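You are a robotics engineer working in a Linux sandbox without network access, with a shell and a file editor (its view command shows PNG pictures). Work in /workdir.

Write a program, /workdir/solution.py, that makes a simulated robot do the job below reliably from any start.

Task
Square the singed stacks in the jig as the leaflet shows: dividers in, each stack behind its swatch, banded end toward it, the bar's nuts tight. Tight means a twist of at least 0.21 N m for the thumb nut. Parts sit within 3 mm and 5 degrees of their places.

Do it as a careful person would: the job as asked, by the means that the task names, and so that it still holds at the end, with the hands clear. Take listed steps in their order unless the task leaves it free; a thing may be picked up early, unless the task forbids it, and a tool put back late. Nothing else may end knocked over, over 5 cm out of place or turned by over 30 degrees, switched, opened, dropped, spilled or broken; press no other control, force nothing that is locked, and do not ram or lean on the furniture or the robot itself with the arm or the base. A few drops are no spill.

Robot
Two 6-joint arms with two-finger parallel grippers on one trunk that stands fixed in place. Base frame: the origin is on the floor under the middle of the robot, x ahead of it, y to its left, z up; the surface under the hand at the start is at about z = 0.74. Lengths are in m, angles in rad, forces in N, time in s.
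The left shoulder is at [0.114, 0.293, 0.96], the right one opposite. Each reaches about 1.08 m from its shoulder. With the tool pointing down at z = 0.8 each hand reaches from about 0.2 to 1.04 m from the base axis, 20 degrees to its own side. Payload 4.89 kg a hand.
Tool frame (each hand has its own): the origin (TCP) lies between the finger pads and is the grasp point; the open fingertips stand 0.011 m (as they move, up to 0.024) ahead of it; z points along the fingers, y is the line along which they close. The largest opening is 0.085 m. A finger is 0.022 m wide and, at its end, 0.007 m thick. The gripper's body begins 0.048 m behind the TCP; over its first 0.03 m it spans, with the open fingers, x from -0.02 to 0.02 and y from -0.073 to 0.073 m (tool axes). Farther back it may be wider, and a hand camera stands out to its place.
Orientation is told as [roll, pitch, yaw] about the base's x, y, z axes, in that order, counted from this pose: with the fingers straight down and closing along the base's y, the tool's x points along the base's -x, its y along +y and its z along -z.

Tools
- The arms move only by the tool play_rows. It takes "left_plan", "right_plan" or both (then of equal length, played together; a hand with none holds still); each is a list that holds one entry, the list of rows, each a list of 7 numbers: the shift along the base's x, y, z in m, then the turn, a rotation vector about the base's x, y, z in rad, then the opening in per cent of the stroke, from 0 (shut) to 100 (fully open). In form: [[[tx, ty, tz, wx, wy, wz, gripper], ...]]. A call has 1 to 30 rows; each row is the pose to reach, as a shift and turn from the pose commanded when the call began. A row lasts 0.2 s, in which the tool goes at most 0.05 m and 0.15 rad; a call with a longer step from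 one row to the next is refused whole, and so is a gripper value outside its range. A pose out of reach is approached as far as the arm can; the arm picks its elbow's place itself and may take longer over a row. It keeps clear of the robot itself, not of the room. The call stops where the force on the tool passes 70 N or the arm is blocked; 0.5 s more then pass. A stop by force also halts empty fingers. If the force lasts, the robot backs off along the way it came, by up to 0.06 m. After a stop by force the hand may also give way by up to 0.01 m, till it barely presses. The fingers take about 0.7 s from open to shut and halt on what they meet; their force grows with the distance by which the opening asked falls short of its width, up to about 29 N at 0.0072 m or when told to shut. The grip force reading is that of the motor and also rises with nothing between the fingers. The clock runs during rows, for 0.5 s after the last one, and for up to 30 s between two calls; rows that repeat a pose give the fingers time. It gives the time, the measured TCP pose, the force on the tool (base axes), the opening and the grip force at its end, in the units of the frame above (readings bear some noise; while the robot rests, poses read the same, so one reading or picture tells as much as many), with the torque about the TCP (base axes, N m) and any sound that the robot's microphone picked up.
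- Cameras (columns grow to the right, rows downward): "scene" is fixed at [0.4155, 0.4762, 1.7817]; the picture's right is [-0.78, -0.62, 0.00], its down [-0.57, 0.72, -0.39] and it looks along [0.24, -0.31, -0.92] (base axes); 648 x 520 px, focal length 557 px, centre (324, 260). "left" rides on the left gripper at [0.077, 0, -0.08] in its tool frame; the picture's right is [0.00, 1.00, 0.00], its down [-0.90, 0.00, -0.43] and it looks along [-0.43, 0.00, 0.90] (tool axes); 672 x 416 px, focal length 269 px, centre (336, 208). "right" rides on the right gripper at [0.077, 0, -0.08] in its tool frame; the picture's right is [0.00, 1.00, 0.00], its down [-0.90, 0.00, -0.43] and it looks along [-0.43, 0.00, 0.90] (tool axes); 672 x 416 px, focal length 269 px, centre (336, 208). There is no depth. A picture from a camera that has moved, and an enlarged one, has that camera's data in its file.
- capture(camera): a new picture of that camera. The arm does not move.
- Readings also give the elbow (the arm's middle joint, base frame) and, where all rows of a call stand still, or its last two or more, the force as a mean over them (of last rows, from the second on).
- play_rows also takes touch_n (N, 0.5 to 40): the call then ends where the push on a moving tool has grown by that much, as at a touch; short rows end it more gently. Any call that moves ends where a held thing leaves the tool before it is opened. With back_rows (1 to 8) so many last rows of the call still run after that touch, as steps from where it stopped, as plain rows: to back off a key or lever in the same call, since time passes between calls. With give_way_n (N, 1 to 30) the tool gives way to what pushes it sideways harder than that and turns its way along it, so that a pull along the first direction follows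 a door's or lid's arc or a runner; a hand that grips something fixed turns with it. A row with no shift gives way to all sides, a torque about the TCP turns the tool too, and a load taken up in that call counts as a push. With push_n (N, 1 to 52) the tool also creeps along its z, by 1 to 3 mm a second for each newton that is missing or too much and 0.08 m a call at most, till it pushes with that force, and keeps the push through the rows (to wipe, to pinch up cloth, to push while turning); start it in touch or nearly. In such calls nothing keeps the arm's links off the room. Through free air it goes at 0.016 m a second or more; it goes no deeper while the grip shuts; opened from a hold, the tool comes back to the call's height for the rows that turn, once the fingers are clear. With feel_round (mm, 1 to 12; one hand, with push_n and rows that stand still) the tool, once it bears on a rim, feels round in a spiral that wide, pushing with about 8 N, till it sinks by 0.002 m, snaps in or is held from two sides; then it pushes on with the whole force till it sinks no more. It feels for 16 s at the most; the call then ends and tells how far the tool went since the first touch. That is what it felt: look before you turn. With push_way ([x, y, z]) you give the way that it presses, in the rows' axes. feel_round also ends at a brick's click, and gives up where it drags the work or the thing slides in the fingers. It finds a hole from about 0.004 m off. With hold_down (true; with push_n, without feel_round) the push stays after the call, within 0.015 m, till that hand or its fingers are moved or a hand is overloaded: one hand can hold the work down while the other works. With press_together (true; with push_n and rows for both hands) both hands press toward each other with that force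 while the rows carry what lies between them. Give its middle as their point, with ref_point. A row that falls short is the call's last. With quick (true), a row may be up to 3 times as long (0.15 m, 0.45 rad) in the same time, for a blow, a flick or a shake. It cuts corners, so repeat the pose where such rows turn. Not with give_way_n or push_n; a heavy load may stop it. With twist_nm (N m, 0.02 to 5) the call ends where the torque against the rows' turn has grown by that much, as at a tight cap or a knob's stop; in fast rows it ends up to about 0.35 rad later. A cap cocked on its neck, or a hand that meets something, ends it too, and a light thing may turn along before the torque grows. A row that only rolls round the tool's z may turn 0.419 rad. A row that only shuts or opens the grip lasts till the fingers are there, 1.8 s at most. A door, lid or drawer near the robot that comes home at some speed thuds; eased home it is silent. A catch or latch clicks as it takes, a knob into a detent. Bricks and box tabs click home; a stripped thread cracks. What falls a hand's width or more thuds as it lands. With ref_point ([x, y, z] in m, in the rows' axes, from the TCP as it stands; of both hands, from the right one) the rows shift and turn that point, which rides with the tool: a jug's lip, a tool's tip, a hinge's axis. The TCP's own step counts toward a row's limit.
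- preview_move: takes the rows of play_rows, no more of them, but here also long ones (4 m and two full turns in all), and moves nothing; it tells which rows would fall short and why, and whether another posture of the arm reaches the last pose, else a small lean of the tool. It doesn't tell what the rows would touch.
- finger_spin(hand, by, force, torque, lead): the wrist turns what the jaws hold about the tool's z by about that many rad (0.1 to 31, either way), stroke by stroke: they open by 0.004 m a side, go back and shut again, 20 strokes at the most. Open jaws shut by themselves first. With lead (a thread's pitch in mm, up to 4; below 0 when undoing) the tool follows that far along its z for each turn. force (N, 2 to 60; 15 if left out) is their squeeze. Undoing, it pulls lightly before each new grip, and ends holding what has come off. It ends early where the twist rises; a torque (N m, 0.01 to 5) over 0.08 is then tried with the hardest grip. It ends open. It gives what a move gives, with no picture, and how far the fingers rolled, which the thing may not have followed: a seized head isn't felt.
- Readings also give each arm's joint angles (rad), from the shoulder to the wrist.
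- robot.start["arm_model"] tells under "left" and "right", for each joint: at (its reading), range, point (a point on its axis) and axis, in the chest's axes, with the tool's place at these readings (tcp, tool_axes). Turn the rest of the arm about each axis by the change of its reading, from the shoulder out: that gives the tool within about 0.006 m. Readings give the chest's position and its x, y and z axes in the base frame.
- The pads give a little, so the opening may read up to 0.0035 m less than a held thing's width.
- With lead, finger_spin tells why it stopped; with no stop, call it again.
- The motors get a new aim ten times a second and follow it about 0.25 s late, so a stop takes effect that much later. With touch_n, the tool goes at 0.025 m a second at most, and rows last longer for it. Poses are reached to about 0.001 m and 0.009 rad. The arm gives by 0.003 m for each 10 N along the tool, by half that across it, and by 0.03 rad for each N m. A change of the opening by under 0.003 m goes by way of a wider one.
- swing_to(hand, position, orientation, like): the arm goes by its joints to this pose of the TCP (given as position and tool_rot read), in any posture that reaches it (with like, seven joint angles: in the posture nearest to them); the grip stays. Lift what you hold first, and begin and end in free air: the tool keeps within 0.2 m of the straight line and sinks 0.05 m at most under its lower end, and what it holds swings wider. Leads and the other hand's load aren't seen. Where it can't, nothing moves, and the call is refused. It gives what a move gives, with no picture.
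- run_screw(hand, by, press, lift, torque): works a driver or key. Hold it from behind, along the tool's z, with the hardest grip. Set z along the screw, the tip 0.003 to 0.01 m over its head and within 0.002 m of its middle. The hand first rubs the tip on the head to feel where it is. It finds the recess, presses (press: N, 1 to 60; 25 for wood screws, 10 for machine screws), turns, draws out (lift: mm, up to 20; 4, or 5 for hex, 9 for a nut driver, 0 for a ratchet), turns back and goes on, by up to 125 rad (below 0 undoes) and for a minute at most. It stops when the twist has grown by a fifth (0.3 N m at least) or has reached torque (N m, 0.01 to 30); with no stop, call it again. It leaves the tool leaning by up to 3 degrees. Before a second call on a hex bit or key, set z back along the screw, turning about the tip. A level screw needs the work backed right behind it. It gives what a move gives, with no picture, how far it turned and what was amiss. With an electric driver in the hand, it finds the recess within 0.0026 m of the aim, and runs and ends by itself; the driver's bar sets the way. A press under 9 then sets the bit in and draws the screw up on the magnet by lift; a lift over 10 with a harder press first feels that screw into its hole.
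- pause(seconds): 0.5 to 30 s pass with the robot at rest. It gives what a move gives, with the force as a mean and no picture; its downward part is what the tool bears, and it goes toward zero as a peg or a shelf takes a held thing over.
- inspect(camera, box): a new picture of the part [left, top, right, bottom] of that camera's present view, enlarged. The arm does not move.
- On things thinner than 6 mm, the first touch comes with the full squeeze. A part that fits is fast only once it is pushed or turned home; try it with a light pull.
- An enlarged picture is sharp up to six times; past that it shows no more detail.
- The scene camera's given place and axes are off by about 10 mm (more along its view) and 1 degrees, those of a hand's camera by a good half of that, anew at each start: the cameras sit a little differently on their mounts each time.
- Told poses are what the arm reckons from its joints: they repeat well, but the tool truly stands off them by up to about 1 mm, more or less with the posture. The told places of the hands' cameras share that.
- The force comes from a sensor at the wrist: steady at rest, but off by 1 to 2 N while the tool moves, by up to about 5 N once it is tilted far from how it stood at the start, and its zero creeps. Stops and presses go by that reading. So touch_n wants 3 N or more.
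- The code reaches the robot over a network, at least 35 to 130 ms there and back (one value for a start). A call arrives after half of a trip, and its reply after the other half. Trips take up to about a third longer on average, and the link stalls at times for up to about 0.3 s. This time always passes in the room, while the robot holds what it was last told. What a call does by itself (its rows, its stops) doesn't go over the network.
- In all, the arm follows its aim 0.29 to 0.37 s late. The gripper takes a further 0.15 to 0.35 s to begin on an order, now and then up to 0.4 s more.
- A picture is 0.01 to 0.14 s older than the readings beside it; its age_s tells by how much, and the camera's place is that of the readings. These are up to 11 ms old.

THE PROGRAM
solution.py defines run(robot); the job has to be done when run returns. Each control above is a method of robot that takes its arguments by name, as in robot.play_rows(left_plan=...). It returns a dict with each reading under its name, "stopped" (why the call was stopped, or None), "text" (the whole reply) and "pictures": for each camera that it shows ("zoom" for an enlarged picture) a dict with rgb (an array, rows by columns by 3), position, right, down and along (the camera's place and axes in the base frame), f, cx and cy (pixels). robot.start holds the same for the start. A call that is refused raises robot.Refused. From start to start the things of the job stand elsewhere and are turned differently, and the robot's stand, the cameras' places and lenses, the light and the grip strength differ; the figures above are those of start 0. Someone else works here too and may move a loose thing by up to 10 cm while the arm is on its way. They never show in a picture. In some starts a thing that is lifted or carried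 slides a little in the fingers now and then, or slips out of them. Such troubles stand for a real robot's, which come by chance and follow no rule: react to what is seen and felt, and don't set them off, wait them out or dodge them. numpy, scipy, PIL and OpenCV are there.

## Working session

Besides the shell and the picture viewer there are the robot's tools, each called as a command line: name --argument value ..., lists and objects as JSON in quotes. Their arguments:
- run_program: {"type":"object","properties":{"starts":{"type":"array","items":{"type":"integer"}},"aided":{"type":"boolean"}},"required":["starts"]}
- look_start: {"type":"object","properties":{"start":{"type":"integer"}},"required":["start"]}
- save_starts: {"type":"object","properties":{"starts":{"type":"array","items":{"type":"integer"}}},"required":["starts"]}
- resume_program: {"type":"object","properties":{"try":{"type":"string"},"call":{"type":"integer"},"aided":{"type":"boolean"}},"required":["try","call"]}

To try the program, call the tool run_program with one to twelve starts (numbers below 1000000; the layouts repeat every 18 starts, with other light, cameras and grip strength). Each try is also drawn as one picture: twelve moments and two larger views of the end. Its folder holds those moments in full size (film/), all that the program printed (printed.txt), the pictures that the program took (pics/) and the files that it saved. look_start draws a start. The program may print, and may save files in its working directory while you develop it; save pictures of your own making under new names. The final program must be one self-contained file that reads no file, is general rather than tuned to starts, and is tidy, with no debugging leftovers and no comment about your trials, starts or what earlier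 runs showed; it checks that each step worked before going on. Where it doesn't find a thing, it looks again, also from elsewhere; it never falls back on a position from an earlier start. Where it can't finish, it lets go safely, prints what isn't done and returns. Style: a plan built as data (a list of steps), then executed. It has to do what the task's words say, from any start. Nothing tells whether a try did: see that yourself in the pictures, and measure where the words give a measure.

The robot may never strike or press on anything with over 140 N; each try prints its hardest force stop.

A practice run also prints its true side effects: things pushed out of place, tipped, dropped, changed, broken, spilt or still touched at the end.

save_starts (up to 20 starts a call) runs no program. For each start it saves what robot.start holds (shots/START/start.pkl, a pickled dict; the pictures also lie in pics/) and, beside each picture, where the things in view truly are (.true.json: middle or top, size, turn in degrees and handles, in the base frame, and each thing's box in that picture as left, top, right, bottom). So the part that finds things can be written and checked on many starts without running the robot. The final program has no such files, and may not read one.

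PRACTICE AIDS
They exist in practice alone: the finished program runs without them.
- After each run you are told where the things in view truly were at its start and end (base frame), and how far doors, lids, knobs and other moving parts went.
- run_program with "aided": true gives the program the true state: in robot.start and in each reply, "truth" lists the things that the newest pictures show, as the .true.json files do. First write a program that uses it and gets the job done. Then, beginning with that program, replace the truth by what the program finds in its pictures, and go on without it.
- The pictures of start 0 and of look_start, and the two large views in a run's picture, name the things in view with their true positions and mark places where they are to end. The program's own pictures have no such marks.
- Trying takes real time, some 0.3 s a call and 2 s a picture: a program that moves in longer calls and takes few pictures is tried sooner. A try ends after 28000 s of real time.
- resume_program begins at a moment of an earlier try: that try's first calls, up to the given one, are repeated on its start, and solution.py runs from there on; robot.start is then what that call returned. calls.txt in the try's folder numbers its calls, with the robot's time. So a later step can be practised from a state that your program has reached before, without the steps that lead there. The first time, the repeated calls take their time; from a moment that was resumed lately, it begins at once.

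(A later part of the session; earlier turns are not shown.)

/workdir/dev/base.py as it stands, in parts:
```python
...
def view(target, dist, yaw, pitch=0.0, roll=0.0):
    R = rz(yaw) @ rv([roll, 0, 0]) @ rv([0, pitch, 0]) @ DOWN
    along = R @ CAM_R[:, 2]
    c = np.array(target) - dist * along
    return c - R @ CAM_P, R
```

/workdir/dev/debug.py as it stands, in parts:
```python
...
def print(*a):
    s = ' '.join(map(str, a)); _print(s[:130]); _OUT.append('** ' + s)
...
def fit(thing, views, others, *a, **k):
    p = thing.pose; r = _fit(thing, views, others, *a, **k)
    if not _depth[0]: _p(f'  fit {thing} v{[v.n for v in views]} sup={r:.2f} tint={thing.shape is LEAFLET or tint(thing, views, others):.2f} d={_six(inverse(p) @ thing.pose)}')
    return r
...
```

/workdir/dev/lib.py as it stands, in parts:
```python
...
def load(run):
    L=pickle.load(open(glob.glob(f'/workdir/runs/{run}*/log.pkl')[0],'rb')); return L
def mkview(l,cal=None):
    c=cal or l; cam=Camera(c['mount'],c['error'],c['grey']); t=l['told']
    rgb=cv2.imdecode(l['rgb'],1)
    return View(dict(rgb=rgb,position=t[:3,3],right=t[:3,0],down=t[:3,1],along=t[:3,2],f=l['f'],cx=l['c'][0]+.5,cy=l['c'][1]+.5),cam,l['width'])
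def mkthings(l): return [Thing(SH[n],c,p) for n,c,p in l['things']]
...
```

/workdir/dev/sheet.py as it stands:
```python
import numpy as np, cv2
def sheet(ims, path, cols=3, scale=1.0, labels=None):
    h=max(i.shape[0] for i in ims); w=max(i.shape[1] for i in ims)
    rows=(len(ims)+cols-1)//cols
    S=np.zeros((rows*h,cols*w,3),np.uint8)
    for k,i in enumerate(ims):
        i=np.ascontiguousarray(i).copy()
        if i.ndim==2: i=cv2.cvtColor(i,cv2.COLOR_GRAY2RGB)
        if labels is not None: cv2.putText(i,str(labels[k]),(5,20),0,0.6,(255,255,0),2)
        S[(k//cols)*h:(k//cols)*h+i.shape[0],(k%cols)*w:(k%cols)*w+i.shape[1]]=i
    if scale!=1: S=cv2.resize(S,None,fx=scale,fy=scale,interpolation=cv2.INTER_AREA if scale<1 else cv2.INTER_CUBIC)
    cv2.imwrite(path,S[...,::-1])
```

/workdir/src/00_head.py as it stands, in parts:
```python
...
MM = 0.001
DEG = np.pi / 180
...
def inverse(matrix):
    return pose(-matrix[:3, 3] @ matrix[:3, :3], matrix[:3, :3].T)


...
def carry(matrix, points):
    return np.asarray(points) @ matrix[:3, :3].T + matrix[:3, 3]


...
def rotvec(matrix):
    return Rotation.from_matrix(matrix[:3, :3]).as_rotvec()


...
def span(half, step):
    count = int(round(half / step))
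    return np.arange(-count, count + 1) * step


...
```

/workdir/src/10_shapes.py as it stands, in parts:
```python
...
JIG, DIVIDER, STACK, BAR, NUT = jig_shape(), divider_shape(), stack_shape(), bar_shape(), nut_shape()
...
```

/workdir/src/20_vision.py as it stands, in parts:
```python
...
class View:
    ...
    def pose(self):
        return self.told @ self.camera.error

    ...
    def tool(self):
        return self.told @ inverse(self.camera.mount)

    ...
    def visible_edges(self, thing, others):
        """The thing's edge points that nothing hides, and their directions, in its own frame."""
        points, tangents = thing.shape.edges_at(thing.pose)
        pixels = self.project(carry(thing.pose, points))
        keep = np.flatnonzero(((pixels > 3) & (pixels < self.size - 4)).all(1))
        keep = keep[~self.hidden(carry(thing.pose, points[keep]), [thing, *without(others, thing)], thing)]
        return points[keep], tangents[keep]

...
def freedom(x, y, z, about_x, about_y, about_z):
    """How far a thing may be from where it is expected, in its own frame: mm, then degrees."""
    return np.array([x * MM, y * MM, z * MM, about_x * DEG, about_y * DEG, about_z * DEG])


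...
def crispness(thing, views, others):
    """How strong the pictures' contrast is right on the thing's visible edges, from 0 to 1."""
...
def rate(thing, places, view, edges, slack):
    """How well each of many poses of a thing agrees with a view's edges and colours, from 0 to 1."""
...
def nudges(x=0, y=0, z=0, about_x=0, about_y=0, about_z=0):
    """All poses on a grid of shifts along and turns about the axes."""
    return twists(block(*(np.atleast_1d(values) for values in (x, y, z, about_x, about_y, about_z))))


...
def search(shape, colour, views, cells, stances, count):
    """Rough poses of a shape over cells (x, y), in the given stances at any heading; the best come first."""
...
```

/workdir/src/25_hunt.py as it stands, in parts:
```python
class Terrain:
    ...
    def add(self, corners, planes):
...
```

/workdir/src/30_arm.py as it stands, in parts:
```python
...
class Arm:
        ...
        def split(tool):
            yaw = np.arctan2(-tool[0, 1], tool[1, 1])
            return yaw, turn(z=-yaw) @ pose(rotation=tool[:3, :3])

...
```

```bash
cd /workdir; cat dev/lib.py dev/debug.py dev/sub.py dev/resume.py dev/t23.py; cat dev/c.py
```

```text
import glob, pickle, time, sys, json
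for _f in sorted(glob.glob('/workdir/src/[0-9]*.py')): exec(compile(open(_f).read(), _f, 'exec'))
from sheet import sheet
np.set_printoptions(precision=2, suppress=True, linewidth=170)
KIND={'squaring jig':(JIG,'wooden'),'divider':(DIVIDER,'red'),'clamp bar':(BAR,'steel'),'thumb nut':(NUT,'brass')}
for _c in('black','blue','grey','brown'): KIND[_c+' lining stack']=(STACK,_c)
def true_things(T):
    out=[]
    for t in T:
        if t['name'] in KIND:
            sh,c=KIND[t['name']]
            out.append(Thing(sh,c,shift(*t['centre'][:2],t['centre'][2]-t['size'][2]/2)@turn(z=(t['yaw']+(90 if sh is BAR else 0))*DEG)))
    return out
def overlay(view,things,gain=1.0):
    im=np.clip(view.rgb*gain,0,255).astype(np.uint8)
    for t in things:
        p,_=view.visible_edges(t,things)
        for u in view.project(carry(t.pose,p)): im[int(round(u[1])),int(round(u[0]))]=(0,255,0)
    return im
SH={s.name:s for s in (JIG,DIVIDER,STACK,BAR,NUT,LEAFLET)}
def load(run):
    L=pickle.load(open(glob.glob(f'/workdir/runs/{run}*/log.pkl')[0],'rb')); return L
def mkview(l,cal=None):
    c=cal or l; cam=Camera(c['mount'],c['error'],c['grey']); t=l['told']
    rgb=cv2.imdecode(l['rgb'],1)
    return View(dict(rgb=rgb,position=t[:3,3],right=t[:3,0],down=t[:3,1],along=t[:3,2],f=l['f'],cx=l['c'][0]+.5,cy=l['c'][1]+.5),cam,l['width'])
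def mkthings(l): return [Thing(SH[n],c,p) for n,c,p in l['things']]
class Fake:
    class Refused(Exception): pass
def job_at(run,call):
    A=pickle.load(open(glob.glob(f'/workdir/runs/{run}*/states.pkl')[0],'rb')); S=A[call]
    r=Fake(); r.start=pickle.load(open(f'/workdir/shots/{int(run.split("start")[1])%18}/start.pkl','rb')); job=Job(r)
    sh=dict(SH,snag=SNAG)
    job.camera.mount,job.camera.error,job.camera.grey=S['cam']; job.bays=S['bays']
    job.things=[Thing(sh[n],c,p,s) for n,c,p,s in S['things']]; job.jig=job.things[0]; job.outline=ConvexHull(S['outline'])
    if S['ground']: job.ground=Ground.__new__(Ground); vars(job.ground).update(S['ground'])
    return job
def topview(job,extra=(),paths=(),centre=None,scale=1.0,size=(900,620)):
    c=job.jig.middle if centre is None else centre; Rm=turn(z=135*DEG)[:2,:2]
    px=lambda p:np.int32(((np.asarray(p)[...,:2]-c[:2])@Rm.T*(1,-1))*1000*scale+np.array(size)/2)
    im=np.full((size[1],size[0],3),235,np.uint8)
    col=dict(red=(200,40,40),blue=(40,60,200),brown=(130,80,40),black=(20,20,20),grey=(130,130,130),steel=(120,160,170),brass=(220,180,0),wooden=(200,160,100),white=(255,255,255))
    cv2.polylines(im,[px(job.outline.points[job.outline.vertices])],True,(0,160,0))
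    for t in job.things:
        for cl in t.shape.solids.clouds:
            h=cv2.convexHull(px(carry(t.pose,cl))); cv2.fillConvexPoly(im,h,col.get(t.colour,(255,0,255))); cv2.polylines(im,[h],True,(0,0,0))
    for pts,colour in extra: cv2.polylines(im,[cv2.convexHull(px(pts))],True,colour)
    for pts,colour in paths:
        for u in px(pts): cv2.circle(im,tuple(map(int,u)),1,colour,-1)
    return im


# ---- debug hooks
import time as _time, pickle as _pickle, traceback as _tb, resource as _res
np.set_printoptions(precision=1, suppress=True, linewidth=200)
_LOG = []; _J = [None]; _N = [0]; _OUT = []; _STATES = {}; _RESUME = None; CHAOS = None
_print = print
def print(*a):
    s = ' '.join(map(str, a)); _print(s[:130]); _OUT.append('** ' + s)
def _p(*a): _OUT.append(' '.join(map(str, a)))
def _six(m): return untwist(m) / freedom(1, 1, 1, 1, 1, 1)
def _wrap(owner, name, after):
    f = getattr(owner, name)
    def g(*a, **k):
        r = f(*a, **k); after(r, *a, **k); return r
    setattr(owner, name, g)
def _call(r, arm, control, **k):
    q = arm.reply; opts = {a: b for a, b in k.items() if 'plan' not in a}
    n = [len(b[0]) for a, b in k.items() if 'plan' in a]
    _p(f'   [{_N[0]}] t={q["t"]:.0f} {control[:4]} {arm.side[0]} {n} {opts or ""} p={arm.pose[:3, 3] * 1e3} w={arm.width * 1e3:.1f} F={np.array(arm.reading("ft_force"))} T={np.array(arm.reading("ft_torque")) * 100} {r or ""}',
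       {a: b for a, b in q.items() if not a.startswith(('left_', 'right_', 'chest', 'left joints', 'right joints')) and a not in ('t', 'text', 'stopped', 'pictures', 'arm_model', 'truth')} or '')
    _N[0] += 1
_wrap(Arm, 'call', _call)
def _look(v, job, zoom=1):
    _LOG.append(dict(rgb=cv2.imencode('.png', v.rgb)[1], told=v.told, f=v.focal, c=v.centre, width=job.arm.width, mount=job.camera.mount, error=job.camera.error, grey=job.camera.grey,
                     things=[(t.shape.name, t.colour, t.pose) for t in job.things], held=job.held and job.things.index(job.held), in_hand=job.in_hand))
    v.n = len(_LOG) - 1; _p(f'   [{_N[0]}] pic {v.n}'); _N[0] += 1
_wrap(Job, 'look', _look)
_depth = [0]
_fit = fit
def fit(thing, views, others, *a, **k):
    p = thing.pose; r = _fit(thing, views, others, *a, **k)
    if not _depth[0]: _p(f'  fit {thing} v{[v.n for v in views]} sup={r:.2f} tint={thing.shape is LEAFLET or tint(thing, views, others):.2f} d={_six(inverse(p) @ thing.pose)}')
    return r
def _quiet(name, after, owner=None):
    f = getattr(owner, name) if owner else globals()[name]
    def g(*a, **k):
        _depth[0] += 1; t = _time.process_time()
        try: r = f(*a, **k)
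        finally: _depth[0] -= 1
        if after and not _depth[0]: _p(f'  {name} {_time.process_time() - t:.1f}s', after(r, *a, **k))
        return r
    if owner: setattr(owner, name, g)
    else: globals()[name] = g
def _where(t, p=None):
    p = t.pose if p is None else p
    return f'{carry(p, t.shape.middle) * 1e3}up{(p[2, :3] * 100).round()}'.replace('.', ' ', 0)
_quiet('detect', lambda r, sh, c, *a: f'{c} {sh.name} ' + ' '.join(f'{q:.2f}{t.middle * 1e3}{heading(t.pose) / DEG:.0f}' for q, t in r[:4]))
_quiet('calibrate', lambda r, j, v: f'{r * 100} err={_six(v[0].camera.error)} jig={j.pose[:3, 3] * 1e3} {heading(j.pose) / DEG:.1f}')
_quiet('sight', None)
_quiet('best_fit', lambda r, t, v, o, *a: f'{t} v{[x.n for x in v]} sup={r:.2f} crisp={crispness(t, v, o):.2f}')
_quiet('run', lambda r, h, *a: f'HUNT {h.thing} v{[x.n for x in h.views]} ' + ' '.join(f'{q:.2f}{_where(t)}' for q, t in r[:3]), Hunt)
_quiet('fit_freely', None)
_quiet('fit_resting', lambda r, t, v, o, z: f'{t} {r:.2f} {_where(t)}')
def _mv(m, job, *a):
    g = m.grasp; tip = carry(g.hold, [0, 0, finger_reach(g.width)])
    lean = [np.arccos(-(p @ g.hold)[2, 2]) / DEG for p in (m.thing.pose, m.goal)]
    return f'MOVE {m.thing} c={m.cost:.1f} w={g.width * 1e3:.0f} tip={(tip * 1e3).round()} lean={lean[0]:.0f}>{lean[1]:.0f} ' + ('seat' if m.final else 'park' + _where(m.thing, m.goal))
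_quiet('plan', _mv, Job)
_wrap(Job, 'sits', lambda r, job, thing, seat, v: _p(f'  misfit {thing} {_six(inverse(job.jig.pose @ seat) @ thing.pose)}'))
_wrap(Job, 'see_load', lambda r, job, *a: _p(f'  load slid {_six(job.in_hand @ job.move.grasp.hold)} jigsup={support(job.jig, [r], job.things):.2f}'))
_wrap(Job, 'read_swatches', lambda r, job, v: _p(job.bays))
_wrap(Job, 'take_stock', lambda r, job: _p('  stock', ' '.join(f'{t.colour[:3]}{"*" if t.seat is not None else ""}' for t in job.parts)))
_cert = certainty
def certainty(t, v, o):
    r = _cert(t, v, o)
    if not _depth[0] and r < 0.66: _p(f'  doubt {t} {r:.2f}')
    return r
_init = Job.__init__
def _i(self, robot):
    if 'left' not in robot.start.get('pictures', {}): robot.start['pictures'] = robot.capture(camera='left')['pictures']
    _J[0] = self; _init(self, robot)
    if _RESUME and robot.start['t'] > 5: _restore(self, _pickle.loads(_RESUME))
Job.__init__ = _i
_SH = {s.name: s for s in (JIG, DIVIDER, STACK, BAR, NUT, LEAFLET, SNAG)}
def _save(job, kind):
    m = job.move
    _STATES[_N[0]] = dict(kind=kind, calls=_N[0], cam=(job.camera.mount, job.camera.error, job.camera.grey), bays=job.bays, opening=job.arm.opening,
        things=[(t.shape.name, t.colour, t.pose, t.seat) for t in job.things], snags=[t.pose for t in job.snags], outline=job.outline.points,
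        ground=job.ground and vars(job.ground), move=m and (job.things.index(m.thing), vars(m.grasp), m.goal, m.cost, m.final), held=job.held is not None,
        in_hand=job.in_hand, origin=job.origin, pics=len(_LOG), arm=job.arm.pose)
    _STATES['first'] = {k: cv2.imencode('.jpg', v, [1, 80])[1] for k, v in job.first_pictures.items()} if len(job.first_pictures) != len(_STATES.get('first', ())) else _STATES['first']
    _p(f'== {kind} at call {_N[0]}')
def _restore(job, S):
    job.camera.mount, job.camera.error, job.camera.grey = S['cam']; job.bays = S['bays']; job.arm.opening = S['opening']
    job.things = [Thing(_SH[n], c, p, s) for n, c, p, s in S['things']]; job.jig = job.things[0]; _N[0] = S['calls']
    job.snags = [Thing(SNAG, '', p) for p in S['snags']]; job.outline = ConvexHull(S['outline'])
    job.first_pictures = {k: cv2.imdecode(v, 1) for k, v in S['first'].items()}
    if S['ground']: job.ground = Ground.__new__(Ground); vars(job.ground).update(S['ground'])
    if S['move']: i, g, *rest = S['move']; job.move = Move(job.things[i], Grasp(**g), *rest)
    job.held = job.move.thing if S['held'] else None; job.in_hand = S['in_hand']; job.origin = S['origin']; _KIND[0] = S['kind']
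_KIND = [None]
def _before(name, kind):
    f = getattr(Job, name)
    def g(job, *a):
        if job.outline and not _depth[0]: _save(job, kind)
        return f(job, *a)
    setattr(Job, name, g)
_before('plan', 'plan'); _before('recover', 'recover')
def _first(job):
    if _KIND[0] == 'recover': _KIND[0] = None; raise Setback('resumed')
    Job.survey(job)
PLAN[0] = (PLAN[0][0], _first)
_quiet('route', lambda r, d: f'n={len(r)}', Detour)
_follow = Arm.follow
_RNG = [None]; _DROPPED = set()
def _chaos_follow(arm, route, start=None):
    job = _J[0]
    if CHAOS and job.held and job.move.final and len(route) > 14 and job.held not in _DROPPED and job.held.shape.name in CHAOS[0]:
        if _RNG[0] is None: _RNG[0] = np.random.default_rng(int(abs(job.jig.pose[0, 3]) * 1e7) + CHAOS[2])
        _DROPPED.add(job.held)
        if _RNG[0].random() < CHAOS[1]:
            k = int(_RNG[0].integers(2, len(route) - 1)); _p(f'** CHAOS {job.held} row {k}/{len(route)}')
            if k > 24: _follow(arm, route[:k - 20], start); route = route[k - 20:]; k = 20; start = None
            here = arm.pose; pc = min(100, (arm.width + 0.008) / arm.STROKE * 100)
            rows = [[*map(float, t[:3, 3] - here[:3, 3]), *map(float, rotvec(t @ inverse(here))), 0.0 if i < k - 2 else pc] for i, t in enumerate(route[:k + 4])]
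            arm.call('play_rows', left_plan=[rows]); arm.grip(0)
            raise Setback('chaos drop')
    _follow(arm, route, start)
Arm.follow = _chaos_follow
_run = run
def run(robot):
    try: _run(robot)
    except Exception: _p('** ' + _tb.format_exc()[-900:]); _print(_tb.format_exc()[-500:])
    finally:
        _p('rss', _res.getrusage(0).ru_maxrss // 1024, 'cpu', int(_time.process_time()))
        open('log.txt', 'w').write('\n'.join(_OUT) + '\n')
        _pickle.dump(_LOG, open('log.pkl', 'wb')); _pickle.dump(_STATES, open('states.pkl', 'wb'))
def sub(path, pairs):
    path='/workdir/'+path; s=open(path).read()
    for a,b in pairs:
        if isinstance(a,tuple):
            i=s.index(a[0]); j=s.index(a[1],i) if a[1] else len(s); s=s[:i]+b+s[j:]
        else:
            assert a in s,(path,a); s=s.replace(a,b)
    open(path,'w').write(s)
import sys,pickle,glob,os,base64
run,k=sys.argv[1],int(sys.argv[2])
A=pickle.load(open(glob.glob(f'/workdir/runs/{run}*/states.pkl')[0],'rb')); S=dict(A[k],first=A['first'])
open('/workdir/dev/x.py','w').write(f"import base64\n_RESUME=base64.b64decode({base64.b64encode(pickle.dumps(S))!r})\n"+'\n'.join(sys.argv[3:])+'\n')
os.system('/workdir/build.sh dev/x.py'); print('call',S['calls'],S['kind'])
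from lib import *
L=load('023_start46'); th=mkthings(L[17]); jig=th[0]
d=[t for t in th if t.shape is DIVIDER and abs((inverse(jig.pose)@t.pose)[:2,3]).max()<0.06][0]; rel=inverse(jig.pose)@d.pose
seat=shift(-PITCH*MM,0,FLOOR*MM)@turn(z=np.pi*(rel[0,0]<0)); d.seat=seat; k=th.index(d)
for ids in ((15,),(16,),(15,16),(21,22),(26,27),(31,32),(36,37),(41,42),(43,44,45),(51,52)):
    job=Job.__new__(Job); job.things=mkthings(L[ids[-1]+1]); job.jig=job.things[0]; t=job.things[k]; t.seat=seat; V=[mkview(L[i]) for i in ids]
    s=job.measure(t,seat,V,25*MM); print(ids,round(s,2),round(crispness(t,V,job.things),2),untwist(inverse(job.jig.pose@seat)@t.pose)/freedom(1,1,1,1,1,1))
CHAOS=(('divider','stack','bar','nut'),0.5,0)
```

```bash
cd /workdir; sed -n 1,200p runs/023_start46/log.txt | grep -n -v "^    H" | cut -c1-230 | sed -n 30,110p; cat src/25_hunt.py
```

```text
30:  detect 4.8s blue stack 0.69[889.1 322.2 801.9]-133 0.69[889.1 322.2 801.9]-133 0.69[889.1 322.2 801.9]-133 0.69[889.1 322.2 801.9]-133
31:  detect 5.0s brown stack 0.64[987.5 427.2 802.1]-133 0.63[987.5 427.2 802.1]-133 0.63[987.5 427.2 802.1]-133 0.63[987.5 427.2 802. ]-133
32:  detect 5.3s black stack 0.77[523.6 -62.3 802.2]55 0.77[523.6 -62.3 802.2]55 0.77[523.6 -62.3 802.2]55 0.43[552.7 -81.9 803.6]-125
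33:  detect 20.9s grey stack 0.74[608.3  16.2 802.6]55 0.74[608.3  16.2 802.6]55 0.74[608.3  16.2 802.6]55 0.74[608.3  16.2 802.6]55
34:  detect 0.6s brass nut 0.94[883.4 524.1 757.2]0 0.94[883.4 524.1 757.2]-0 0.93[883.4 524.1 757.2]-0 0.92[785.3 418.6 757.1]0
35:  detect 9.4s steel bar 0.95[ 457.  -146.1  756. ]55 0.95[ 457.  -146.1  756. ]55 0.57[830.4 530.3 735.8]135 0.48[821.1 521.5 744.6]135
36:== plan at call 24
37:  plan 2.1s MOVE red divider c=3.1 w=16 tip=[ 0.  0. 49.] lean=30>30 seat
38:   [24] t=97 play l [30]  p=[991.3 426.9 913.4] w=85.2 F=[ 0.1  0.9 -0.7] T=[-16.   0.  -6.]  
39:   [25] t=100 play l [9]  p=[1028.5  488.1  884.3] w=85.2 F=[-0.5  0.2 -0.7] T=[-5. -7.  1.]  
40:   [26] pic 11
41:  fit red divider v[11] sup=0.93 tint=1.00 d=[-0.4 -1.9  0.1  0.1  0.  -0.1]
42:   [27] t=102 play l [3]  p=[1029.6  486.   884.8] w=24.8 F=[-0.6 -0.3 -0.7] T=[ 0. -9.  3.]  
43:   [28] t=103 play l [4]  p=[1029.6  486.   884.9] w=24.8 F=[-0.4 -0.1 -0.6] T=[-3. -6.  0.]  
44:   [29] t=107 play l [14] {'touch_n': 6} p=[1029.4  486.   818. ] w=24.8 F=[-0.8  0.3 -0.1] T=[ -6. -10.   2.]  
45:   [30] t=109 play l [4]  p=[1029.3  485.9  818.1] w=16.0 F=[-0.3 -0.3  0.3] T=[-8.  2. -1.]  
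46:   [31] t=111 play l [8] {'touch_n': 12} p=[1029.5  485.7  853.5] w=16.0 F=[ 0.  -0.1 -2. ] T=[-3. -1.  0.]  
47:   [32] pic 12
48:  fit red divider v[12] sup=0.17 tint=0.94 d=[ 0.3 -0.6 -0.1 -0.4  0.   0.3]
49:  best_fit 1.5s red divider v[12] sup=0.78 crisp=0.79
50:  load slid [ 3.4  0.1 11.7  0.4 -1.2  0.7] jigsup=0.50
51:  route 0.5s n=85
52:   [33] t=120 play l [30]  p=[822.  275.9 953.1] w=16.0 F=[ 0.  -1.2 -1.4] T=[14.  1.  0.]  
53:   [34] t=125 play l [22]  p=[823.2 168.9 886.1] w=16.0 F=[-0.4 -0.6 -1.1] T=[ 8. -2.  5.]  
54:   [35] pic 13
55:  fit red divider v[13] sup=0.71 tint=0.99 d=[ 0.1  0.3 -1.9  0.8  0.   0.1]
56:  best_fit 1.2s red divider v[13] sup=0.78 crisp=0.89
57:  load slid [22.3  0.5  6.5  0.3 -1.5  0.5] jigsup=0.78
58:   [36] t=129 play l [8]  p=[835.9 154.1 890.8] w=16.0 F=[-0.5 -0.2 -0.7] T=[ 5. -2.  3.]  
59:   [37] pic 14
60:  fit red divider v[14] sup=0.73 tint=1.00 d=[ 0.  -1.   0.1  0.3 -0.   0.1]
61:  best_fit 1.1s red divider v[14] sup=0.80 crisp=0.86
62:  load slid [23.1  0.5  5.9  0.3 -1.5  0.5] jigsup=0.79
63:   [38] t=132 play l [3]  p=[837.2 154.2 890.3] w=16.0 F=[-0.2 -0.5 -1.8] T=[ 3. -1.  3.]  
64:   [39] t=137 play l [21] {'touch_n': 7} p=[836.6 154.2 840.7] w=16.0 F=[-0.2 -0.2 -0.3] T=[-1. -9.  3.] stopped in row 21 (left hand): the force on the tool changed by as much as was asked; the commanded pose now lies on the r
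65:   [40] t=139 play l [4]  p=[836.6 154.2 840.7] w=21.2 F=[-0.4  0.1 -0.5] T=[-4. -5.  2.]  
66:   [41] t=141 play l [6]  p=[837.  154.1 895.6] w=21.2 F=[-0.3  0.4 -0.9] T=[-8. -6. -2.]  
67:   [42] t=143 play l [4]  p=[837.  154.1 895.6] w=85.2 F=[-0.1 -0.2 -1.4] T=[-5. -6.  1.]  
68:   [43] pic 15
69:   [44] t=146 play l [12]  p=[ 813.5  176.8 1019.7] w=85.2 F=[ 0.2  0.  -0.2] T=[0. 2. 1.]  
70:   [45] pic 16
71:  fit wooden jig v[15, 16] sup=0.79 tint=1.00 d=[ 0.1  0.4 -0.2  0.  -0.   0. ]
72:  best_fit 0.4s red divider v[15, 16] sup=0.85 crisp=0.74
73:  misfit red divider [-0.4 -2.2  0.6 -0.1  0.4  0.2]
74:== plan at call 46
75:  plan 0.7s MOVE red divider c=2.6 w=16 tip=[  0. -62.  33.] lean=10>10 seat
76:   [46] t=155 play l [30]  p=[969.6 324.7 889.5] w=85.2 F=[ 0.  -0.8 -0.5] T=[ 9. -1.  1.]  
77:   [47] t=156 play l [5]  p=[978.  332.5 882. ] w=85.2 F=[-0.5  0.2 -0.5] T=[-5. -7.  2.]  
78:   [48] pic 17
79:  fit red divider v[17] sup=0.95 tint=0.98 d=[ 0.1 -0.7  0.4 -0.2 -0.4 -0.1]
80:   [49] t=158 play l [3]  p=[977.4 330.6 882.3] w=24.8 F=[-0.6  0.1 -0.6] T=[-2. -7.  1.]  
81:   [50] t=160 play l [4]  p=[977.4 330.8 882.3] w=24.8 F=[-0.3  0.2 -0.6] T=[-4. -4.  0.]  
82:   [51] t=163 play l [16] {'touch_n': 6} p=[977.3 330.4 805. ] w=24.4 F=[-0.4 -0.3 -0.5] T=[ 2. -6.  2.]  
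83:   [52] t=165 play l [4]  p=[977.3 330.4 805.1] w=16.0 F=[-0.4 -0.1  0.6] T=[ 0. -2.  1.]  
84:   [53] t=168 play l [8] {'touch_n': 12} p=[977.8 330.2 840.1] w=16.0 F=[-0.6 -0.1 -1.6] T=[ -6. -14.   0.]  
85:   [54] pic 18
86:  fit red divider v[18] sup=1.00 tint=0.60 d=[-0.6 -0.1  1.2  0.3  0.2 -0. ]
87:  load slid [ 0.6  0.4 -0.7 -0.2 -0.3 -0. ] jigsup=0.86
88:  route 0.6s n=64
89:   [55] t=175 play l [30]  p=[789.2  68.4 901.4] w=16.0 F=[ 0.   0.7 -1.3] T=[-16.  -1.   0.]  
90:   [56] t=178 play l [9]  p=[799.8  44.  859.6] w=16.0 F=[-0.6  0.1 -1.3] T=[ -6. -13.   0.]  
91:   [57] pic 19
92:  fit red divider v[19] sup=0.96 tint=0.60 d=[-0.2  0.   0.1 -0.1  0.1 -0. ]
93:  load slid [ 0.6  0.6 -0.9 -0.3 -0.3 -0. ] jigsup=0.84
94:   [58] t=179 play l [3]  p=[799.8  41.9 859. ] w=16.0 F=[-0.4 -0.2 -1.2] T=[-4. -9.  2.]  
95:   [59] pic 20
96:  fit red divider v[20] sup=0.98 tint=0.60 d=[ 0.1 -0.  -0.2 -0.1 -0.1  0. ]
97:  load slid [ 0.5  0.5 -0.8 -0.2 -0.2  0. ] jigsup=0.81
98:   [60] t=181 play l [3]  p=[800.1  41.8 859.8] w=16.0 F=[-0.1 -0.2 -1.2] T=[-3. -6.  1.]  
99:   [61] t=186 play l [21] {'touch_n': 7} p=[800.1  41.9 810.3] w=16.0 F=[-0.1 -0.2  0.6] T=[ 0.  0. -3.] stopped in row 21 (left hand): the force on the tool changed by as much as was asked; the commanded pose now lies on the r
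100:   [62] t=188 play l [4]  p=[800.1  41.9 810.3] w=21.2 F=[0.  0.3 0.3] T=[-4.  3.  1.]  
101:   [63] t=190 play l [7]  p=[800.   41.7 894.3] w=21.2 F=[-0.3  0.3 -0.1] T=[-5. -4.  0.]  
102:   [64] t=192 play l [4]  p=[800.   41.7 894.1] w=85.2 F=[-0.5  0.1 -0.1] T=[-1. -7.  1.]  
103:   [65] pic 21
104:   [66] t=195 play l [10]  p=[ 778.6   63.8 1019.9] w=85.2 F=[ 0.   0.2 -0.7] T=[-3. -1.  0.]  
105:   [67] pic 22
106:  fit wooden jig v[21, 22] sup=0.83 tint=1.00 d=[-0.1  0.1  0.3  0.1 -0.   0. ]
107:  best_fit 0.4s red divider v[21, 22] sup=0.76 crisp=0.76
108:  misfit red divider [ 0.7 -0.1  0.   0.  -0.7  0. ]
109:== plan at call 68
110:  plan 3.9s MOVE red divider c=6.1 w=16 tip=[  0. -76.  38.] lean=10>10 seat
class Terrain:
    """How high things stand over each millimetre of the table."""

    def __init__(self, things, floor=0.0):
        corners = np.vstack([thing.corners for thing in things])[:, :2]
        self.origin = corners.min(0) - 40 * MM
        self.heights = np.full(self.cells(corners.max(0) + 40 * MM)[::-1], floor, np.float32)
        self.grown = {}
        for thing in things:
            for cloud, planes in zip(thing.shape.solids.clouds, thing.shape.solids.planes):
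                self.add(carry(thing.pose, cloud), planes @ inverse(thing.pose))

    def cells(self, places):
        return np.rint((places - self.origin) / MM).astype(np.int32)

    def add(self, corners, planes):
        cells = self.cells(corners[:, :2])
        low, high = cells.min(0), cells.max(0) + 1
        covered = cv2.fillConvexPoly(np.zeros((high - low)[::-1], np.uint8), cv2.convexHull(cells - low), 1)
        x, y = np.meshgrid(*(self.origin[axis] + np.arange(low[axis], high[axis]) * MM for axis in (0, 1)))
        tops = np.min([-(a * x + b * y + d) / c for a, b, c, d in planes if c > 0.1], 0)
        patch = self.heights[low[1]:high[1], low[0]:high[0]]
        np.maximum(patch, covered * np.minimum(tops, corners[:, 2].max()), out=patch, casting="unsafe")

    def shortfall(self, points, margin_mm):
        """How far the points must rise to clear everything by the margin; below 0 if they do."""
        if margin_mm not in self.grown:
            kernel = cv2.getStructuringElement(cv2.MORPH_ELLIPSE, (2 * abs(margin_mm) + 1,) * 2)
            self.grown[margin_mm] = (cv2.dilate if margin_mm > 0 else cv2.erode)(self.heights, kernel)
        cells = np.clip(self.cells(points[..., :2]), 0, np.array(self.heights.shape[::-1]) - 1)
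        return (self.grown[margin_mm][cells[..., 1], cells[..., 0]] + margin_mm * MM - points[..., 2]).max(-1)

    def margin(self, points):
        """The widest of a few margins, in mm, that the points keep."""
        return next((margin for margin in (6, 4, 2, 1) if self.shortfall(points, margin) < 0), 0)


class Hunt:
    """A search for a thing that may lie any way up, among things whose places are known.

    Many random poses are drawn where the views show its colour, and the best of them climb by random steps.
    """

    # Poses kept, tries for each, and length of a step in mm.
    ROUNDS = [(2400, 8, 10), (1200, 12, 8), (600, 20, 6), (200, 40, 5), (200, 40, 4), (200, 40, 3), (80, 60, 2), (40, 80, 1.3)]

    def __init__(self, thing, views, others, table):
        def few(values, count):
            return np.float32(values[np.linspace(0, len(values) - 1, min(count, len(values))).astype(int)])

        self.thing, self.shape, self.views, self.others, self.table = thing, thing.shape, views, others, table
        self.random = np.random.default_rng(len(views))
        self.points, self.tangents = (few(values, 100) for values in self.shape.all_edges)
        self.core, self.skin = few(self.shape.core, 24), few(self.shape.skin, 150)
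        self.weights = edge_weights(self.shape, self.points, self.tangents)
        self.ways = np.float32(unit(self.random.normal(size=(200, 3))))
        self.facing = np.array([~self.shape.solids.hide(self.points, way, -0.5 * MM) for way in self.ways * 10])
        self.terrain = Terrain(others, table)
        self.layers = []
        for view in views:
            depths = view.depths(others)
            explained = view.depths([other for other in others if other.colour == thing.colour]) < depths + MM
            colour = view.likeness(thing.colour) * (0.3 + 0.7 * view.novelty()) * np.where(explained & (depths < 9), 0.5, 1)
            self.layers.append((view, depths, np.float32(colour)))

    def seeds(self, cells, count):
        """Random poses that rest on the terrain over the cells, most of them with a face downward."""
        voxels = np.vstack([np.c_[cells, np.full(len(cells), self.table + height)] for height in np.arange(0.01, 0.2, 0.02)])
        voxels = voxels[np.abs(self.terrain.shortfall(voxels[:, None], 8) + 0.035) < 0.05]
        votes, voters = np.ones(len(voxels)), 0
        for view, depths, colour in self.layers:
            rows, columns, shown = view.spot(carry(inverse(view.pose), voxels), depths)
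            votes[shown] *= cv2.dilate(colour, np.ones((5, 5)))[rows, columns][shown] + 0.01
            voters = voters + shown
        chances = votes ** (5 / np.maximum(voters, 1)) * np.minimum(voters, 2) ** 3 + 1e-12
        voxels = self.random.choice(voxels, count, p=chances / chances.sum())
        hull = ConvexHull(self.shape.solids.corners)
        areas = np.linalg.norm(np.cross(*np.diff(hull.points[hull.simplices], axis=1).transpose(1, 0, 2)), axis=1)
        ups = self.random.choice(np.vstack([UP, -hull.equations[:, :3]]), count, p=np.r_[0.2, 0.8 * areas / areas.sum()])
        ups = unit(ups + self.random.normal(size=(count, 3)) * self.random.choice([0, 0.1, 0.4], (count, 1)))
        aheads = unit(np.cross(ups, self.random.normal(size=(count, 3))))
        places = np.tile(np.eye(4), (count, 1, 1))
        places[:, :3, :3] = np.stack([aheads, np.cross(ups, aheads), ups], 1)
        places[:, :3, 3] = voxels - (places[:, :3, :3] @ self.random.choice(self.core, count)[..., None])[..., 0]
        places[:, 2, 3] += in_batches(lambda batch: self.terrain.shortfall(carry_each(batch, self.skin), -3), places) + 6 * MM
        return places

    def rate(self, places, slack):
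        """How well each pose agrees with the edges, the colours and the terrain, from 0 to 1."""
        on_edges = edges_shown = in_colour = core_shown = 0
        for view, depths, colour in self.layers:
            relative = np.float32(inverse(view.pose) @ places)
            rows, columns, shown = view.spot(carry_each(relative, self.core), depths)
            if shown.any():
                in_colour, core_shown = in_colour + (colour[rows, columns] * shown).sum(1), core_shown + shown.sum(1)
                axes = relative[:, :3, :3]
                toward_eye = -carry_each(relative, np.float32([self.shape.middle])) @ axes
                _, misses, shown = view.edge_misses(carry_each(relative, self.points), self.tangents @ axes.transpose(0, 2, 1), depths)
                shown &= self.facing[(toward_eye[:, 0] @ self.ways.T).argmax(1)]
                on_edges = on_edges + (np.clip(1 - misses / slack, 0, 1) * shown) @ self.weights
                edges_shown = edges_shown + shown @ self.weights
        points = carry_each(places, self.skin)
        unrest = np.maximum(self.terrain.shortfall(points, -5), 0) + np.maximum(-self.terrain.shortfall(points, 10) - 12 * MM, 0)
        return (on_edges / (edges_shown + 0.4 * self.weights.sum()) * (0.1 + in_colour / (core_shown + 0.3 * len(self.core)))
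                * np.exp(-unrest / (15 * MM)))

    def climb(self, places, tries, step):
        """Moves each pose to the best of some tries round it. Returns the poses, the best first."""
        half = (self.shape.high - self.shape.low) / 2
        steps = self.random.normal(size=(len(places), tries, 6)) * step / np.r_[1, 1, 1, np.sqrt(half @ half - half ** 2)]
        steps *= self.random.random(steps.shape) < 0.5
        steps[:, :1] = 0
        tried = places[:, None] @ about(self.shape.middle, twists(steps.reshape(-1, 6))).reshape(-1, tries, 4, 4)
        scores = in_batches(lambda batch: self.rate(batch, 2 * MM + 1.2 * step), tried.reshape(-1, 4, 4)).reshape(-1, tries)
        return tried[np.arange(len(tried)), scores.argmax(1)][np.argsort(-scores.max(1))]

    def distinct(self, places, count):
        """The first few of the poses that put the thing in different rooms."""
        found, clouds = [], carry_each(places, self.shape.solids.corners)
        while len(places) and len(found) < count:
            found.append(places[0])
            apart = np.linalg.norm(clouds[:, :, None] - clouds[0], axis=-1).min(2).max(1) > 10 * MM
            places, clouds = places[apart], clouds[apart]
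        return np.array(found)

    def run(self, cells, guess):
        """The likeliest finds as (certainty, thing), the best first."""
        places = np.concatenate([self.climb(self.seeds(cells, 40000), 1, 10 * MM)[:2400], np.tile(guess, (10, 1, 1))])
        half_turns = about(self.shape.middle, twists(np.c_[np.zeros((3, 3)), np.pi * np.eye(3)]))
        for number, (kept, tries, step) in enumerate(self.ROUNDS):
            if number:
                places = places[:kept]
            if number == 4 and not self.shape.reversible:
                places = np.concatenate([places, np.repeat((self.distinct(places, 6)[:, None] @ half_turns).reshape(-1, 4, 4), 5, 0)])
            places = self.climb(places, tries, step * MM)
        finds = [Thing(self.shape, self.thing.colour, place) for place in [*self.distinct(places, 6), guess]]
        finds = [(fit_resting(find, self.views, self.others, self.table), find) for find in finds]
        return sorted([entry for entry in finds if not overlaps(entry[1], self.others)], key=lambda entry: -entry[0])
```

```bash
cd /workdir; ls runs | tr '\n' ' '; echo; grep -h "misfit red" runs/0{18,19,20,21,22,23}*/log.txt | tr -d '[]' | awk '{printf "%.1f ", sqrt($4*$4+$5*$5+$6*$6)}' | tr ' ' '\n' | sort -n | tr '\n' ' '; echo; for s in stack bar nut; do echo $s; grep -h "misfit .* $s" runs/0{18,19,20,21,22,23}*/log.txt | tr -d '[]' | awk '{printf "%.1f ", sqrt($4*$4+$5*$5+$6*$6)}' | tr ' ' '\n' | sort -n | tr '\n' ' '; echo; done
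cat > dev/t24.py <<'E'
import re,glob,numpy as np
for f in sorted(glob.glob('/workdir/runs/0[12][0-9]*/log.txt')):
    if f.split('/')[3][:3]<'016': continue
    out=[];cur=None
    for l in open(f):
        m=re.search(r'MOVE (\w+ \w+) .*lean=(\d+)>(\d+)',l)
        if m: cur=[m[1],m[2],[]]; out.append(cur)
        m=re.search(r'sup=([\d.]+)',l)
        if m and 'jigsup' not in l: sup=m[1]
        m=re.search(r'load slid \[(.*?)\]',l)
        if m and cur: v=np.array(m[1].split(),float); cur[2].append((v[0],v[2],v[4],sup))
    for n,lean,S in out:
        if S and max(np.hypot(s[0],s[1]) for s in S)>3.5: print(f.split('/')[3],n,'lean',lean,' '.join(f'({a:.0f},{b:.0f},{c:.0f}|{d})' for a,b,c,d in S))
E
python3 dev/t24.py | cut -c1-200
```

```text
016_start25 016_start26 016_start27 016_start28 016_start29 016_start30 016_start31 016_start32 016_start33 016_start34 016_start35 016_start39 017_start0 017_start3 017_start4 017_start7 018_start19 018_start23 018_start24 018_start30 018_start31 018_start32 020_start23 020_start24 022_start24 023_start41 023_start42 023_start43 023_start44 023_start45 023_start46 
0.2 0.4 0.7 0.7 0.7 0.7 0.8 0.8 0.8 0.8 0.8 0.8 0.8 0.9 0.9 1.0 1.0 1.0 1.1 1.1 1.1 1.2 1.2 1.2 1.3 1.3 1.4 1.4 1.4 1.4 1.4 1.5 1.6 1.7 1.8 2.0 2.1 2.1 2.1 2.2 2.3 2.4 3.1 3.1 3.3 3.4 4.0 5.4 5.8 
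stack
0.4 0.6 0.6 0.7 0.7 0.8 0.9 0.9 0.9 0.9 1.0 1.1 1.2 1.2 1.2 1.3 1.3 1.3 1.3 1.3 1.4 1.4 1.4 1.4 1.4 1.5 1.5 1.5 1.5 1.5 1.5 1.5 1.5 1.5 1.6 1.6 1.7 1.7 1.7 1.7 1.7 1.7 1.8 1.8 1.8 1.9 2.0 2.1 2.2 2.8 2.9 3.4 4.3 8.4 
bar
0.2 0.5 0.6 0.7 0.8 0.9 1.0 1.3 1.3 1.5 1.5 1.6 
nut
0.5 0.5 0.5 0.6 0.6 0.6 0.7 0.8 0.9 0.9 0.9 1.0 1.0 1.0 1.1 1.2 1.3 1.4 1.5 1.5 1.5 1.8 2.1 2.1 3.1 3.9 
017_start0 red divider lean 26 (-21,-27,-0|0.57) (-20,-19,8|0.66) (-11,-10,8|0.64) (-2,-0,8|0.96) (-2,-0,8|0.95)
017_start7 red divider lean 20 (-2,-2,1|0.97) (-3,-3,1|1.00) (-3,-3,1|0.98)
017_start7 red divider lean 0 (-3,-5,-4|0.92) (-3,-4,-4|0.94) (-1,0,-2|0.99) (-1,0,-2|0.99)
018_start19 red divider lean 20 (2,3,1|0.97) (2,3,1|0.96)
018_start19 grey stack lean 0 (-0,7,-0|0.87) (-0,7,-1|0.85)
018_start23 red divider lean 3 (8,4,-25|1.00)
018_start23 red divider lean 4 (-1,2,-0|0.84) (-1,3,1|1.00) (-1,3,1|0.95) (-3,5,6|0.98) (-3,5,6|0.98)
018_start23 red divider lean 3 (-0,3,2|0.86) (0,3,2|1.00) (-1,4,3|1.00) (-1,4,3|0.99)
018_start23 red divider lean 3 (1,3,2|0.99) (1,3,2|1.00) (1,4,2|0.98)
018_start23 red divider lean 3 (1,27,7|0.96) (1,26,9|0.91) (1,26,9|0.90)
018_start24 steel bar lean 10 (-0,-2,23|0.52) (-16,-23,30|0.87)
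018_start30 red divider lean 10 (-2,4,6|0.95) (-2,4,6|0.97)
018_start31 blue stack lean 0 (0,6,-0|0.87) (1,6,-1|0.86)
018_start31 grey stack lean 0 (0,4,-1|0.81) (0,4,-1|0.81)
020_start24 red divider lean 10 (0,0,-0|0.95) (-1,4,4|0.94) (-1,4,4|0.89)
020_start24 grey stack lean 0 (0,4,-1|0.57) (0,8,-1|0.86) (0,8,-1|0.86)
020_start24 brass nut lean 0 (2,-2,2|0.70) (4,-2,1|0.67)
020_start24 brass nut lean 15 (1,-2,2|0.58) (-0,1,-3|0.67) (-0,1,-2|0.62) (-0,1,-2|0.61) (-17,12,16|0.55)
020_start24 brass nut lean 9 (2,-3,3|0.73) (0,-1,2|0.87) (0,-1,2|0.91)
020_start24 brass nut lean 0 (-11,6,17|0.68) (-16,12,16|0.68) (-16,12,16|0.64)
023_start42 grey stack lean 0 (-4,-17,8|0.57) (1,0,-1|0.72) (4,0,-2|0.56) (4,0,-2|0.58)
023_start42 brass nut lean 0 (-0,4,2|0.91) (-0,3,2|0.81)
023_start44 brass nut lean 0 (6,2,0|0.86) (7,1,0|0.89) (7,1,-0|0.82) (7,1,-0|0.89) (6,2,-0|0.80)
023_start44 brass nut lean 0 (1,-3,-0|0.93) (2,-3,-0|0.86)
023_start45 red divider lean 30 (-2,1,0|0.94) (-3,2,0|0.96) (-3,2,0|0.96)
023_start45 red divider lean 0 (-3,21,1|0.75) (-1,21,1|0.76) (-1,21,1|0.76)
023_start45 red divider lean 0 (0,11,0|0.99) (-0,12,1|0.97) (-0,12,0|0.99)
023_start45 grey stack lean 0 (-0,0,1|0.93) (-0,4,0|0.89) (-0,4,0|0.82)
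023_start46 red divider lean 30 (3,12,-1|0.78) (22,6,-2|0.78) (23,6,-2|0.80)grep: runs/019*/log.txt: No such file or directory
grep: runs/021*/log.txt: No such file or directory
grep: runs/019*/log.txt: No such file or directory
grep: runs/021*/log.txt: No such file or directory
grep: runs/019*/log.txt: No such file or directory
grep: runs/021*/log.txt: No such file or directory
grep: runs/019*/log.txt: No such file or directory
grep: runs/021*/log.txt: No such file or directory
```

```bash
cd /workdir/dev; cat t22.py; cat > t25.py <<'E'
from lib import *
def cands(run,i):
    L=load(run); l=L[i]; view=mkview(l); things=mkthings(l); thing=things[l['held']]; in_hand=l['in_hand']; axes=inverse(in_hand)
    expected=view.tool@in_hand; skew=0.3 if abs(axes[0,1])>0.9 or thing.shape is NUT else 2
    res=[]
    for step,count in((6,1),(4,8)):
        steps=span(count*step,step); thing.pose=expected
        starts=view.tool@nudges(x=steps*MM,z=steps*MM,about_y=steps*0.85*DEG)@in_hand
        if count>1: starts=starts[np.argsort(-rate(thing,starts,view,view.visible_edges(thing,things),4*MM))[:12]]
        for s in [expected,*starts]:
            thing.pose=s; sh=fit(thing,[view],things,freedom(15,1,15,skew,10,skew),expected,(4,2,1,0.6),axes)
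            tip=carry(view.tool,[0,0,0.01]); d=carry(thing.pose@inverse(expected),tip)-tip
            res.append((round(crispness(thing,[view],things),2),round(sh,2),count,round(np.hypot(*d[:2])*1e3),round(-d[2]*1e3),round(rotvec(inverse(view.tool)@thing.pose@axes)[1]/DEG)))
    print(run,i,thing); seen=set()
    for r in sorted(set(res),reverse=True):
        if r[3:] not in seen and len(seen)<7: seen.add(r[3:]); print('   crisp %.2f sup %.2f c%d horiz %d down %d tilt %d'%r)
for a in sys.argv[1:]:
    r,ids=a.split(':')
    for i in ids.split(','): cands(r,int(i))
E
grep -n -B3 "load slid" ../runs/023_start42/log.txt | grep -B3 -A12 -- "-17" | cut -c1-150; python3 t25.py 023_start46:12,13,14; python3 t22.py 023_start46:12,13,14
```

```text
from lib import *
ims=[]
for run,ids in [(a.split(':')[0],eval(a.split(':')[1])) for a in sys.argv[1:]]:
    L=load(run)
    for i in ids:
        v=mkview(L[i]); th=mkthings(L[i]); im=np.clip(v.rgb*1.3,0,255).astype(np.uint8)
        if L[i]['held']:
            t=th[L[i]['held']]
            for ih,col in ((L[i]['in_hand'],(0,255,0)),(L[i+1]['in_hand'],(0,255,255))):
                t.pose=v.tool@ih; p,_=v.visible_edges(t,th)
                for u in v.project(carry(t.pose,p)): im[int(round(u[1])),int(round(u[0]))]=col
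        else: im=overlay(v,mkthings(L[i+1]),1.3)
        ims.append(im[:,136:536])
sheet(ims,'/workdir/tmp/a.png',cols=4,scale=1)
236-  fit grey stack v[43] sup=0.53 tint=0.83 d=[ 0.   0.6 -0.7  0.4  0.1 -0.1]
237-  best_fit 0.9s grey stack v[43] sup=0.52 crisp=0.53
238-  best_fit 0.5s grey stack v[43] sup=0.57 crisp=0.54
239:  load slid [ -4.5  -0.5 -17.4  -0.1   8.2  -0. ] jigsup=0.68
--
245-  fit grey stack v[44] sup=0.33 tint=0.75 d=[ 0.2  0.4  0.4  0.8 -0.   0.1]
246-  best_fit 0.9s grey stack v[44] sup=0.60 crisp=0.58
247-  best_fit 0.4s grey stack v[44] sup=0.72 crisp=0.62
248:  load slid [ 1.3 -0.2  0.5 -0.2 -0.9  0.1] jigsup=0.69
--
251-  fit grey stack v[45] sup=0.53 tint=0.90 d=[-0.   0.4 -0.2 -0.5  0.1 -0. ]
252-  best_fit 0.9s grey stack v[45] sup=0.57 crisp=0.54
253-  best_fit 0.4s grey stack v[45] sup=0.56 crisp=0.54
254:  load slid [ 4.4 -0.3  0.  -0.2 -2.2  0.2] jigsup=0.69
--
257-  fit grey stack v[46] sup=0.56 tint=0.87 d=[-0.2  0.1  0.   0.1  0.1  0.1]
023_start46 12 red divider
   crisp 0.82 sup 0.71 c8 horiz 1 down 13 tilt 0
   crisp 0.81 sup 0.70 c8 horiz 2 down 13 tilt 0
   crisp 0.79 sup 0.78 c1 horiz 3 down 12 tilt -1
   crisp 0.74 sup 0.58 c8 horiz 14 down 14 tilt 0
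   crisp 0.73 sup 0.75 c1 horiz 6 down 11 tilt -2
   crisp 0.68 sup 0.72 c1 horiz 8 down 10 tilt -3
   crisp 0.68 sup 0.62 c1 horiz 2 down 9 tilt 0
023_start46 13 red divider
   crisp 0.90 sup 0.80 c8 horiz 19 down 5 tilt 0
   crisp 0.85 sup 0.80 c1 horiz 10 down -3 tilt 4
   crisp 0.85 sup 0.78 c8 horiz 16 down 2 tilt 1
   crisp 0.84 sup 0.81 c8 horiz 9 down -3 tilt 5
   crisp 0.84 sup 0.80 c8 horiz 10 down -4 tilt 5
   crisp 0.82 sup 0.68 c1 horiz 31 down 5 tilt 0
   crisp 0.79 sup 0.70 c1 horiz 2 down -2 tilt 5
023_start46 14 red divider
   crisp 0.86 sup 0.80 c1 horiz 1 down 0 tilt 0
   crisp 0.86 sup 0.78 c1 horiz 12 down 1 tilt 1
   crisp 0.84 sup 0.74 c8 horiz 2 down 0 tilt 0
   crisp 0.84 sup 0.72 c1 horiz 21 down 0 tilt 0
   crisp 0.84 sup 0.71 c1 horiz 27 down 0 tilt 0
   crisp 0.83 sup 0.81 c8 horiz 5 down -9 tilt 6
   crisp 0.83 sup 0.72 c1 horiz 25 down 0 tilt 0
```

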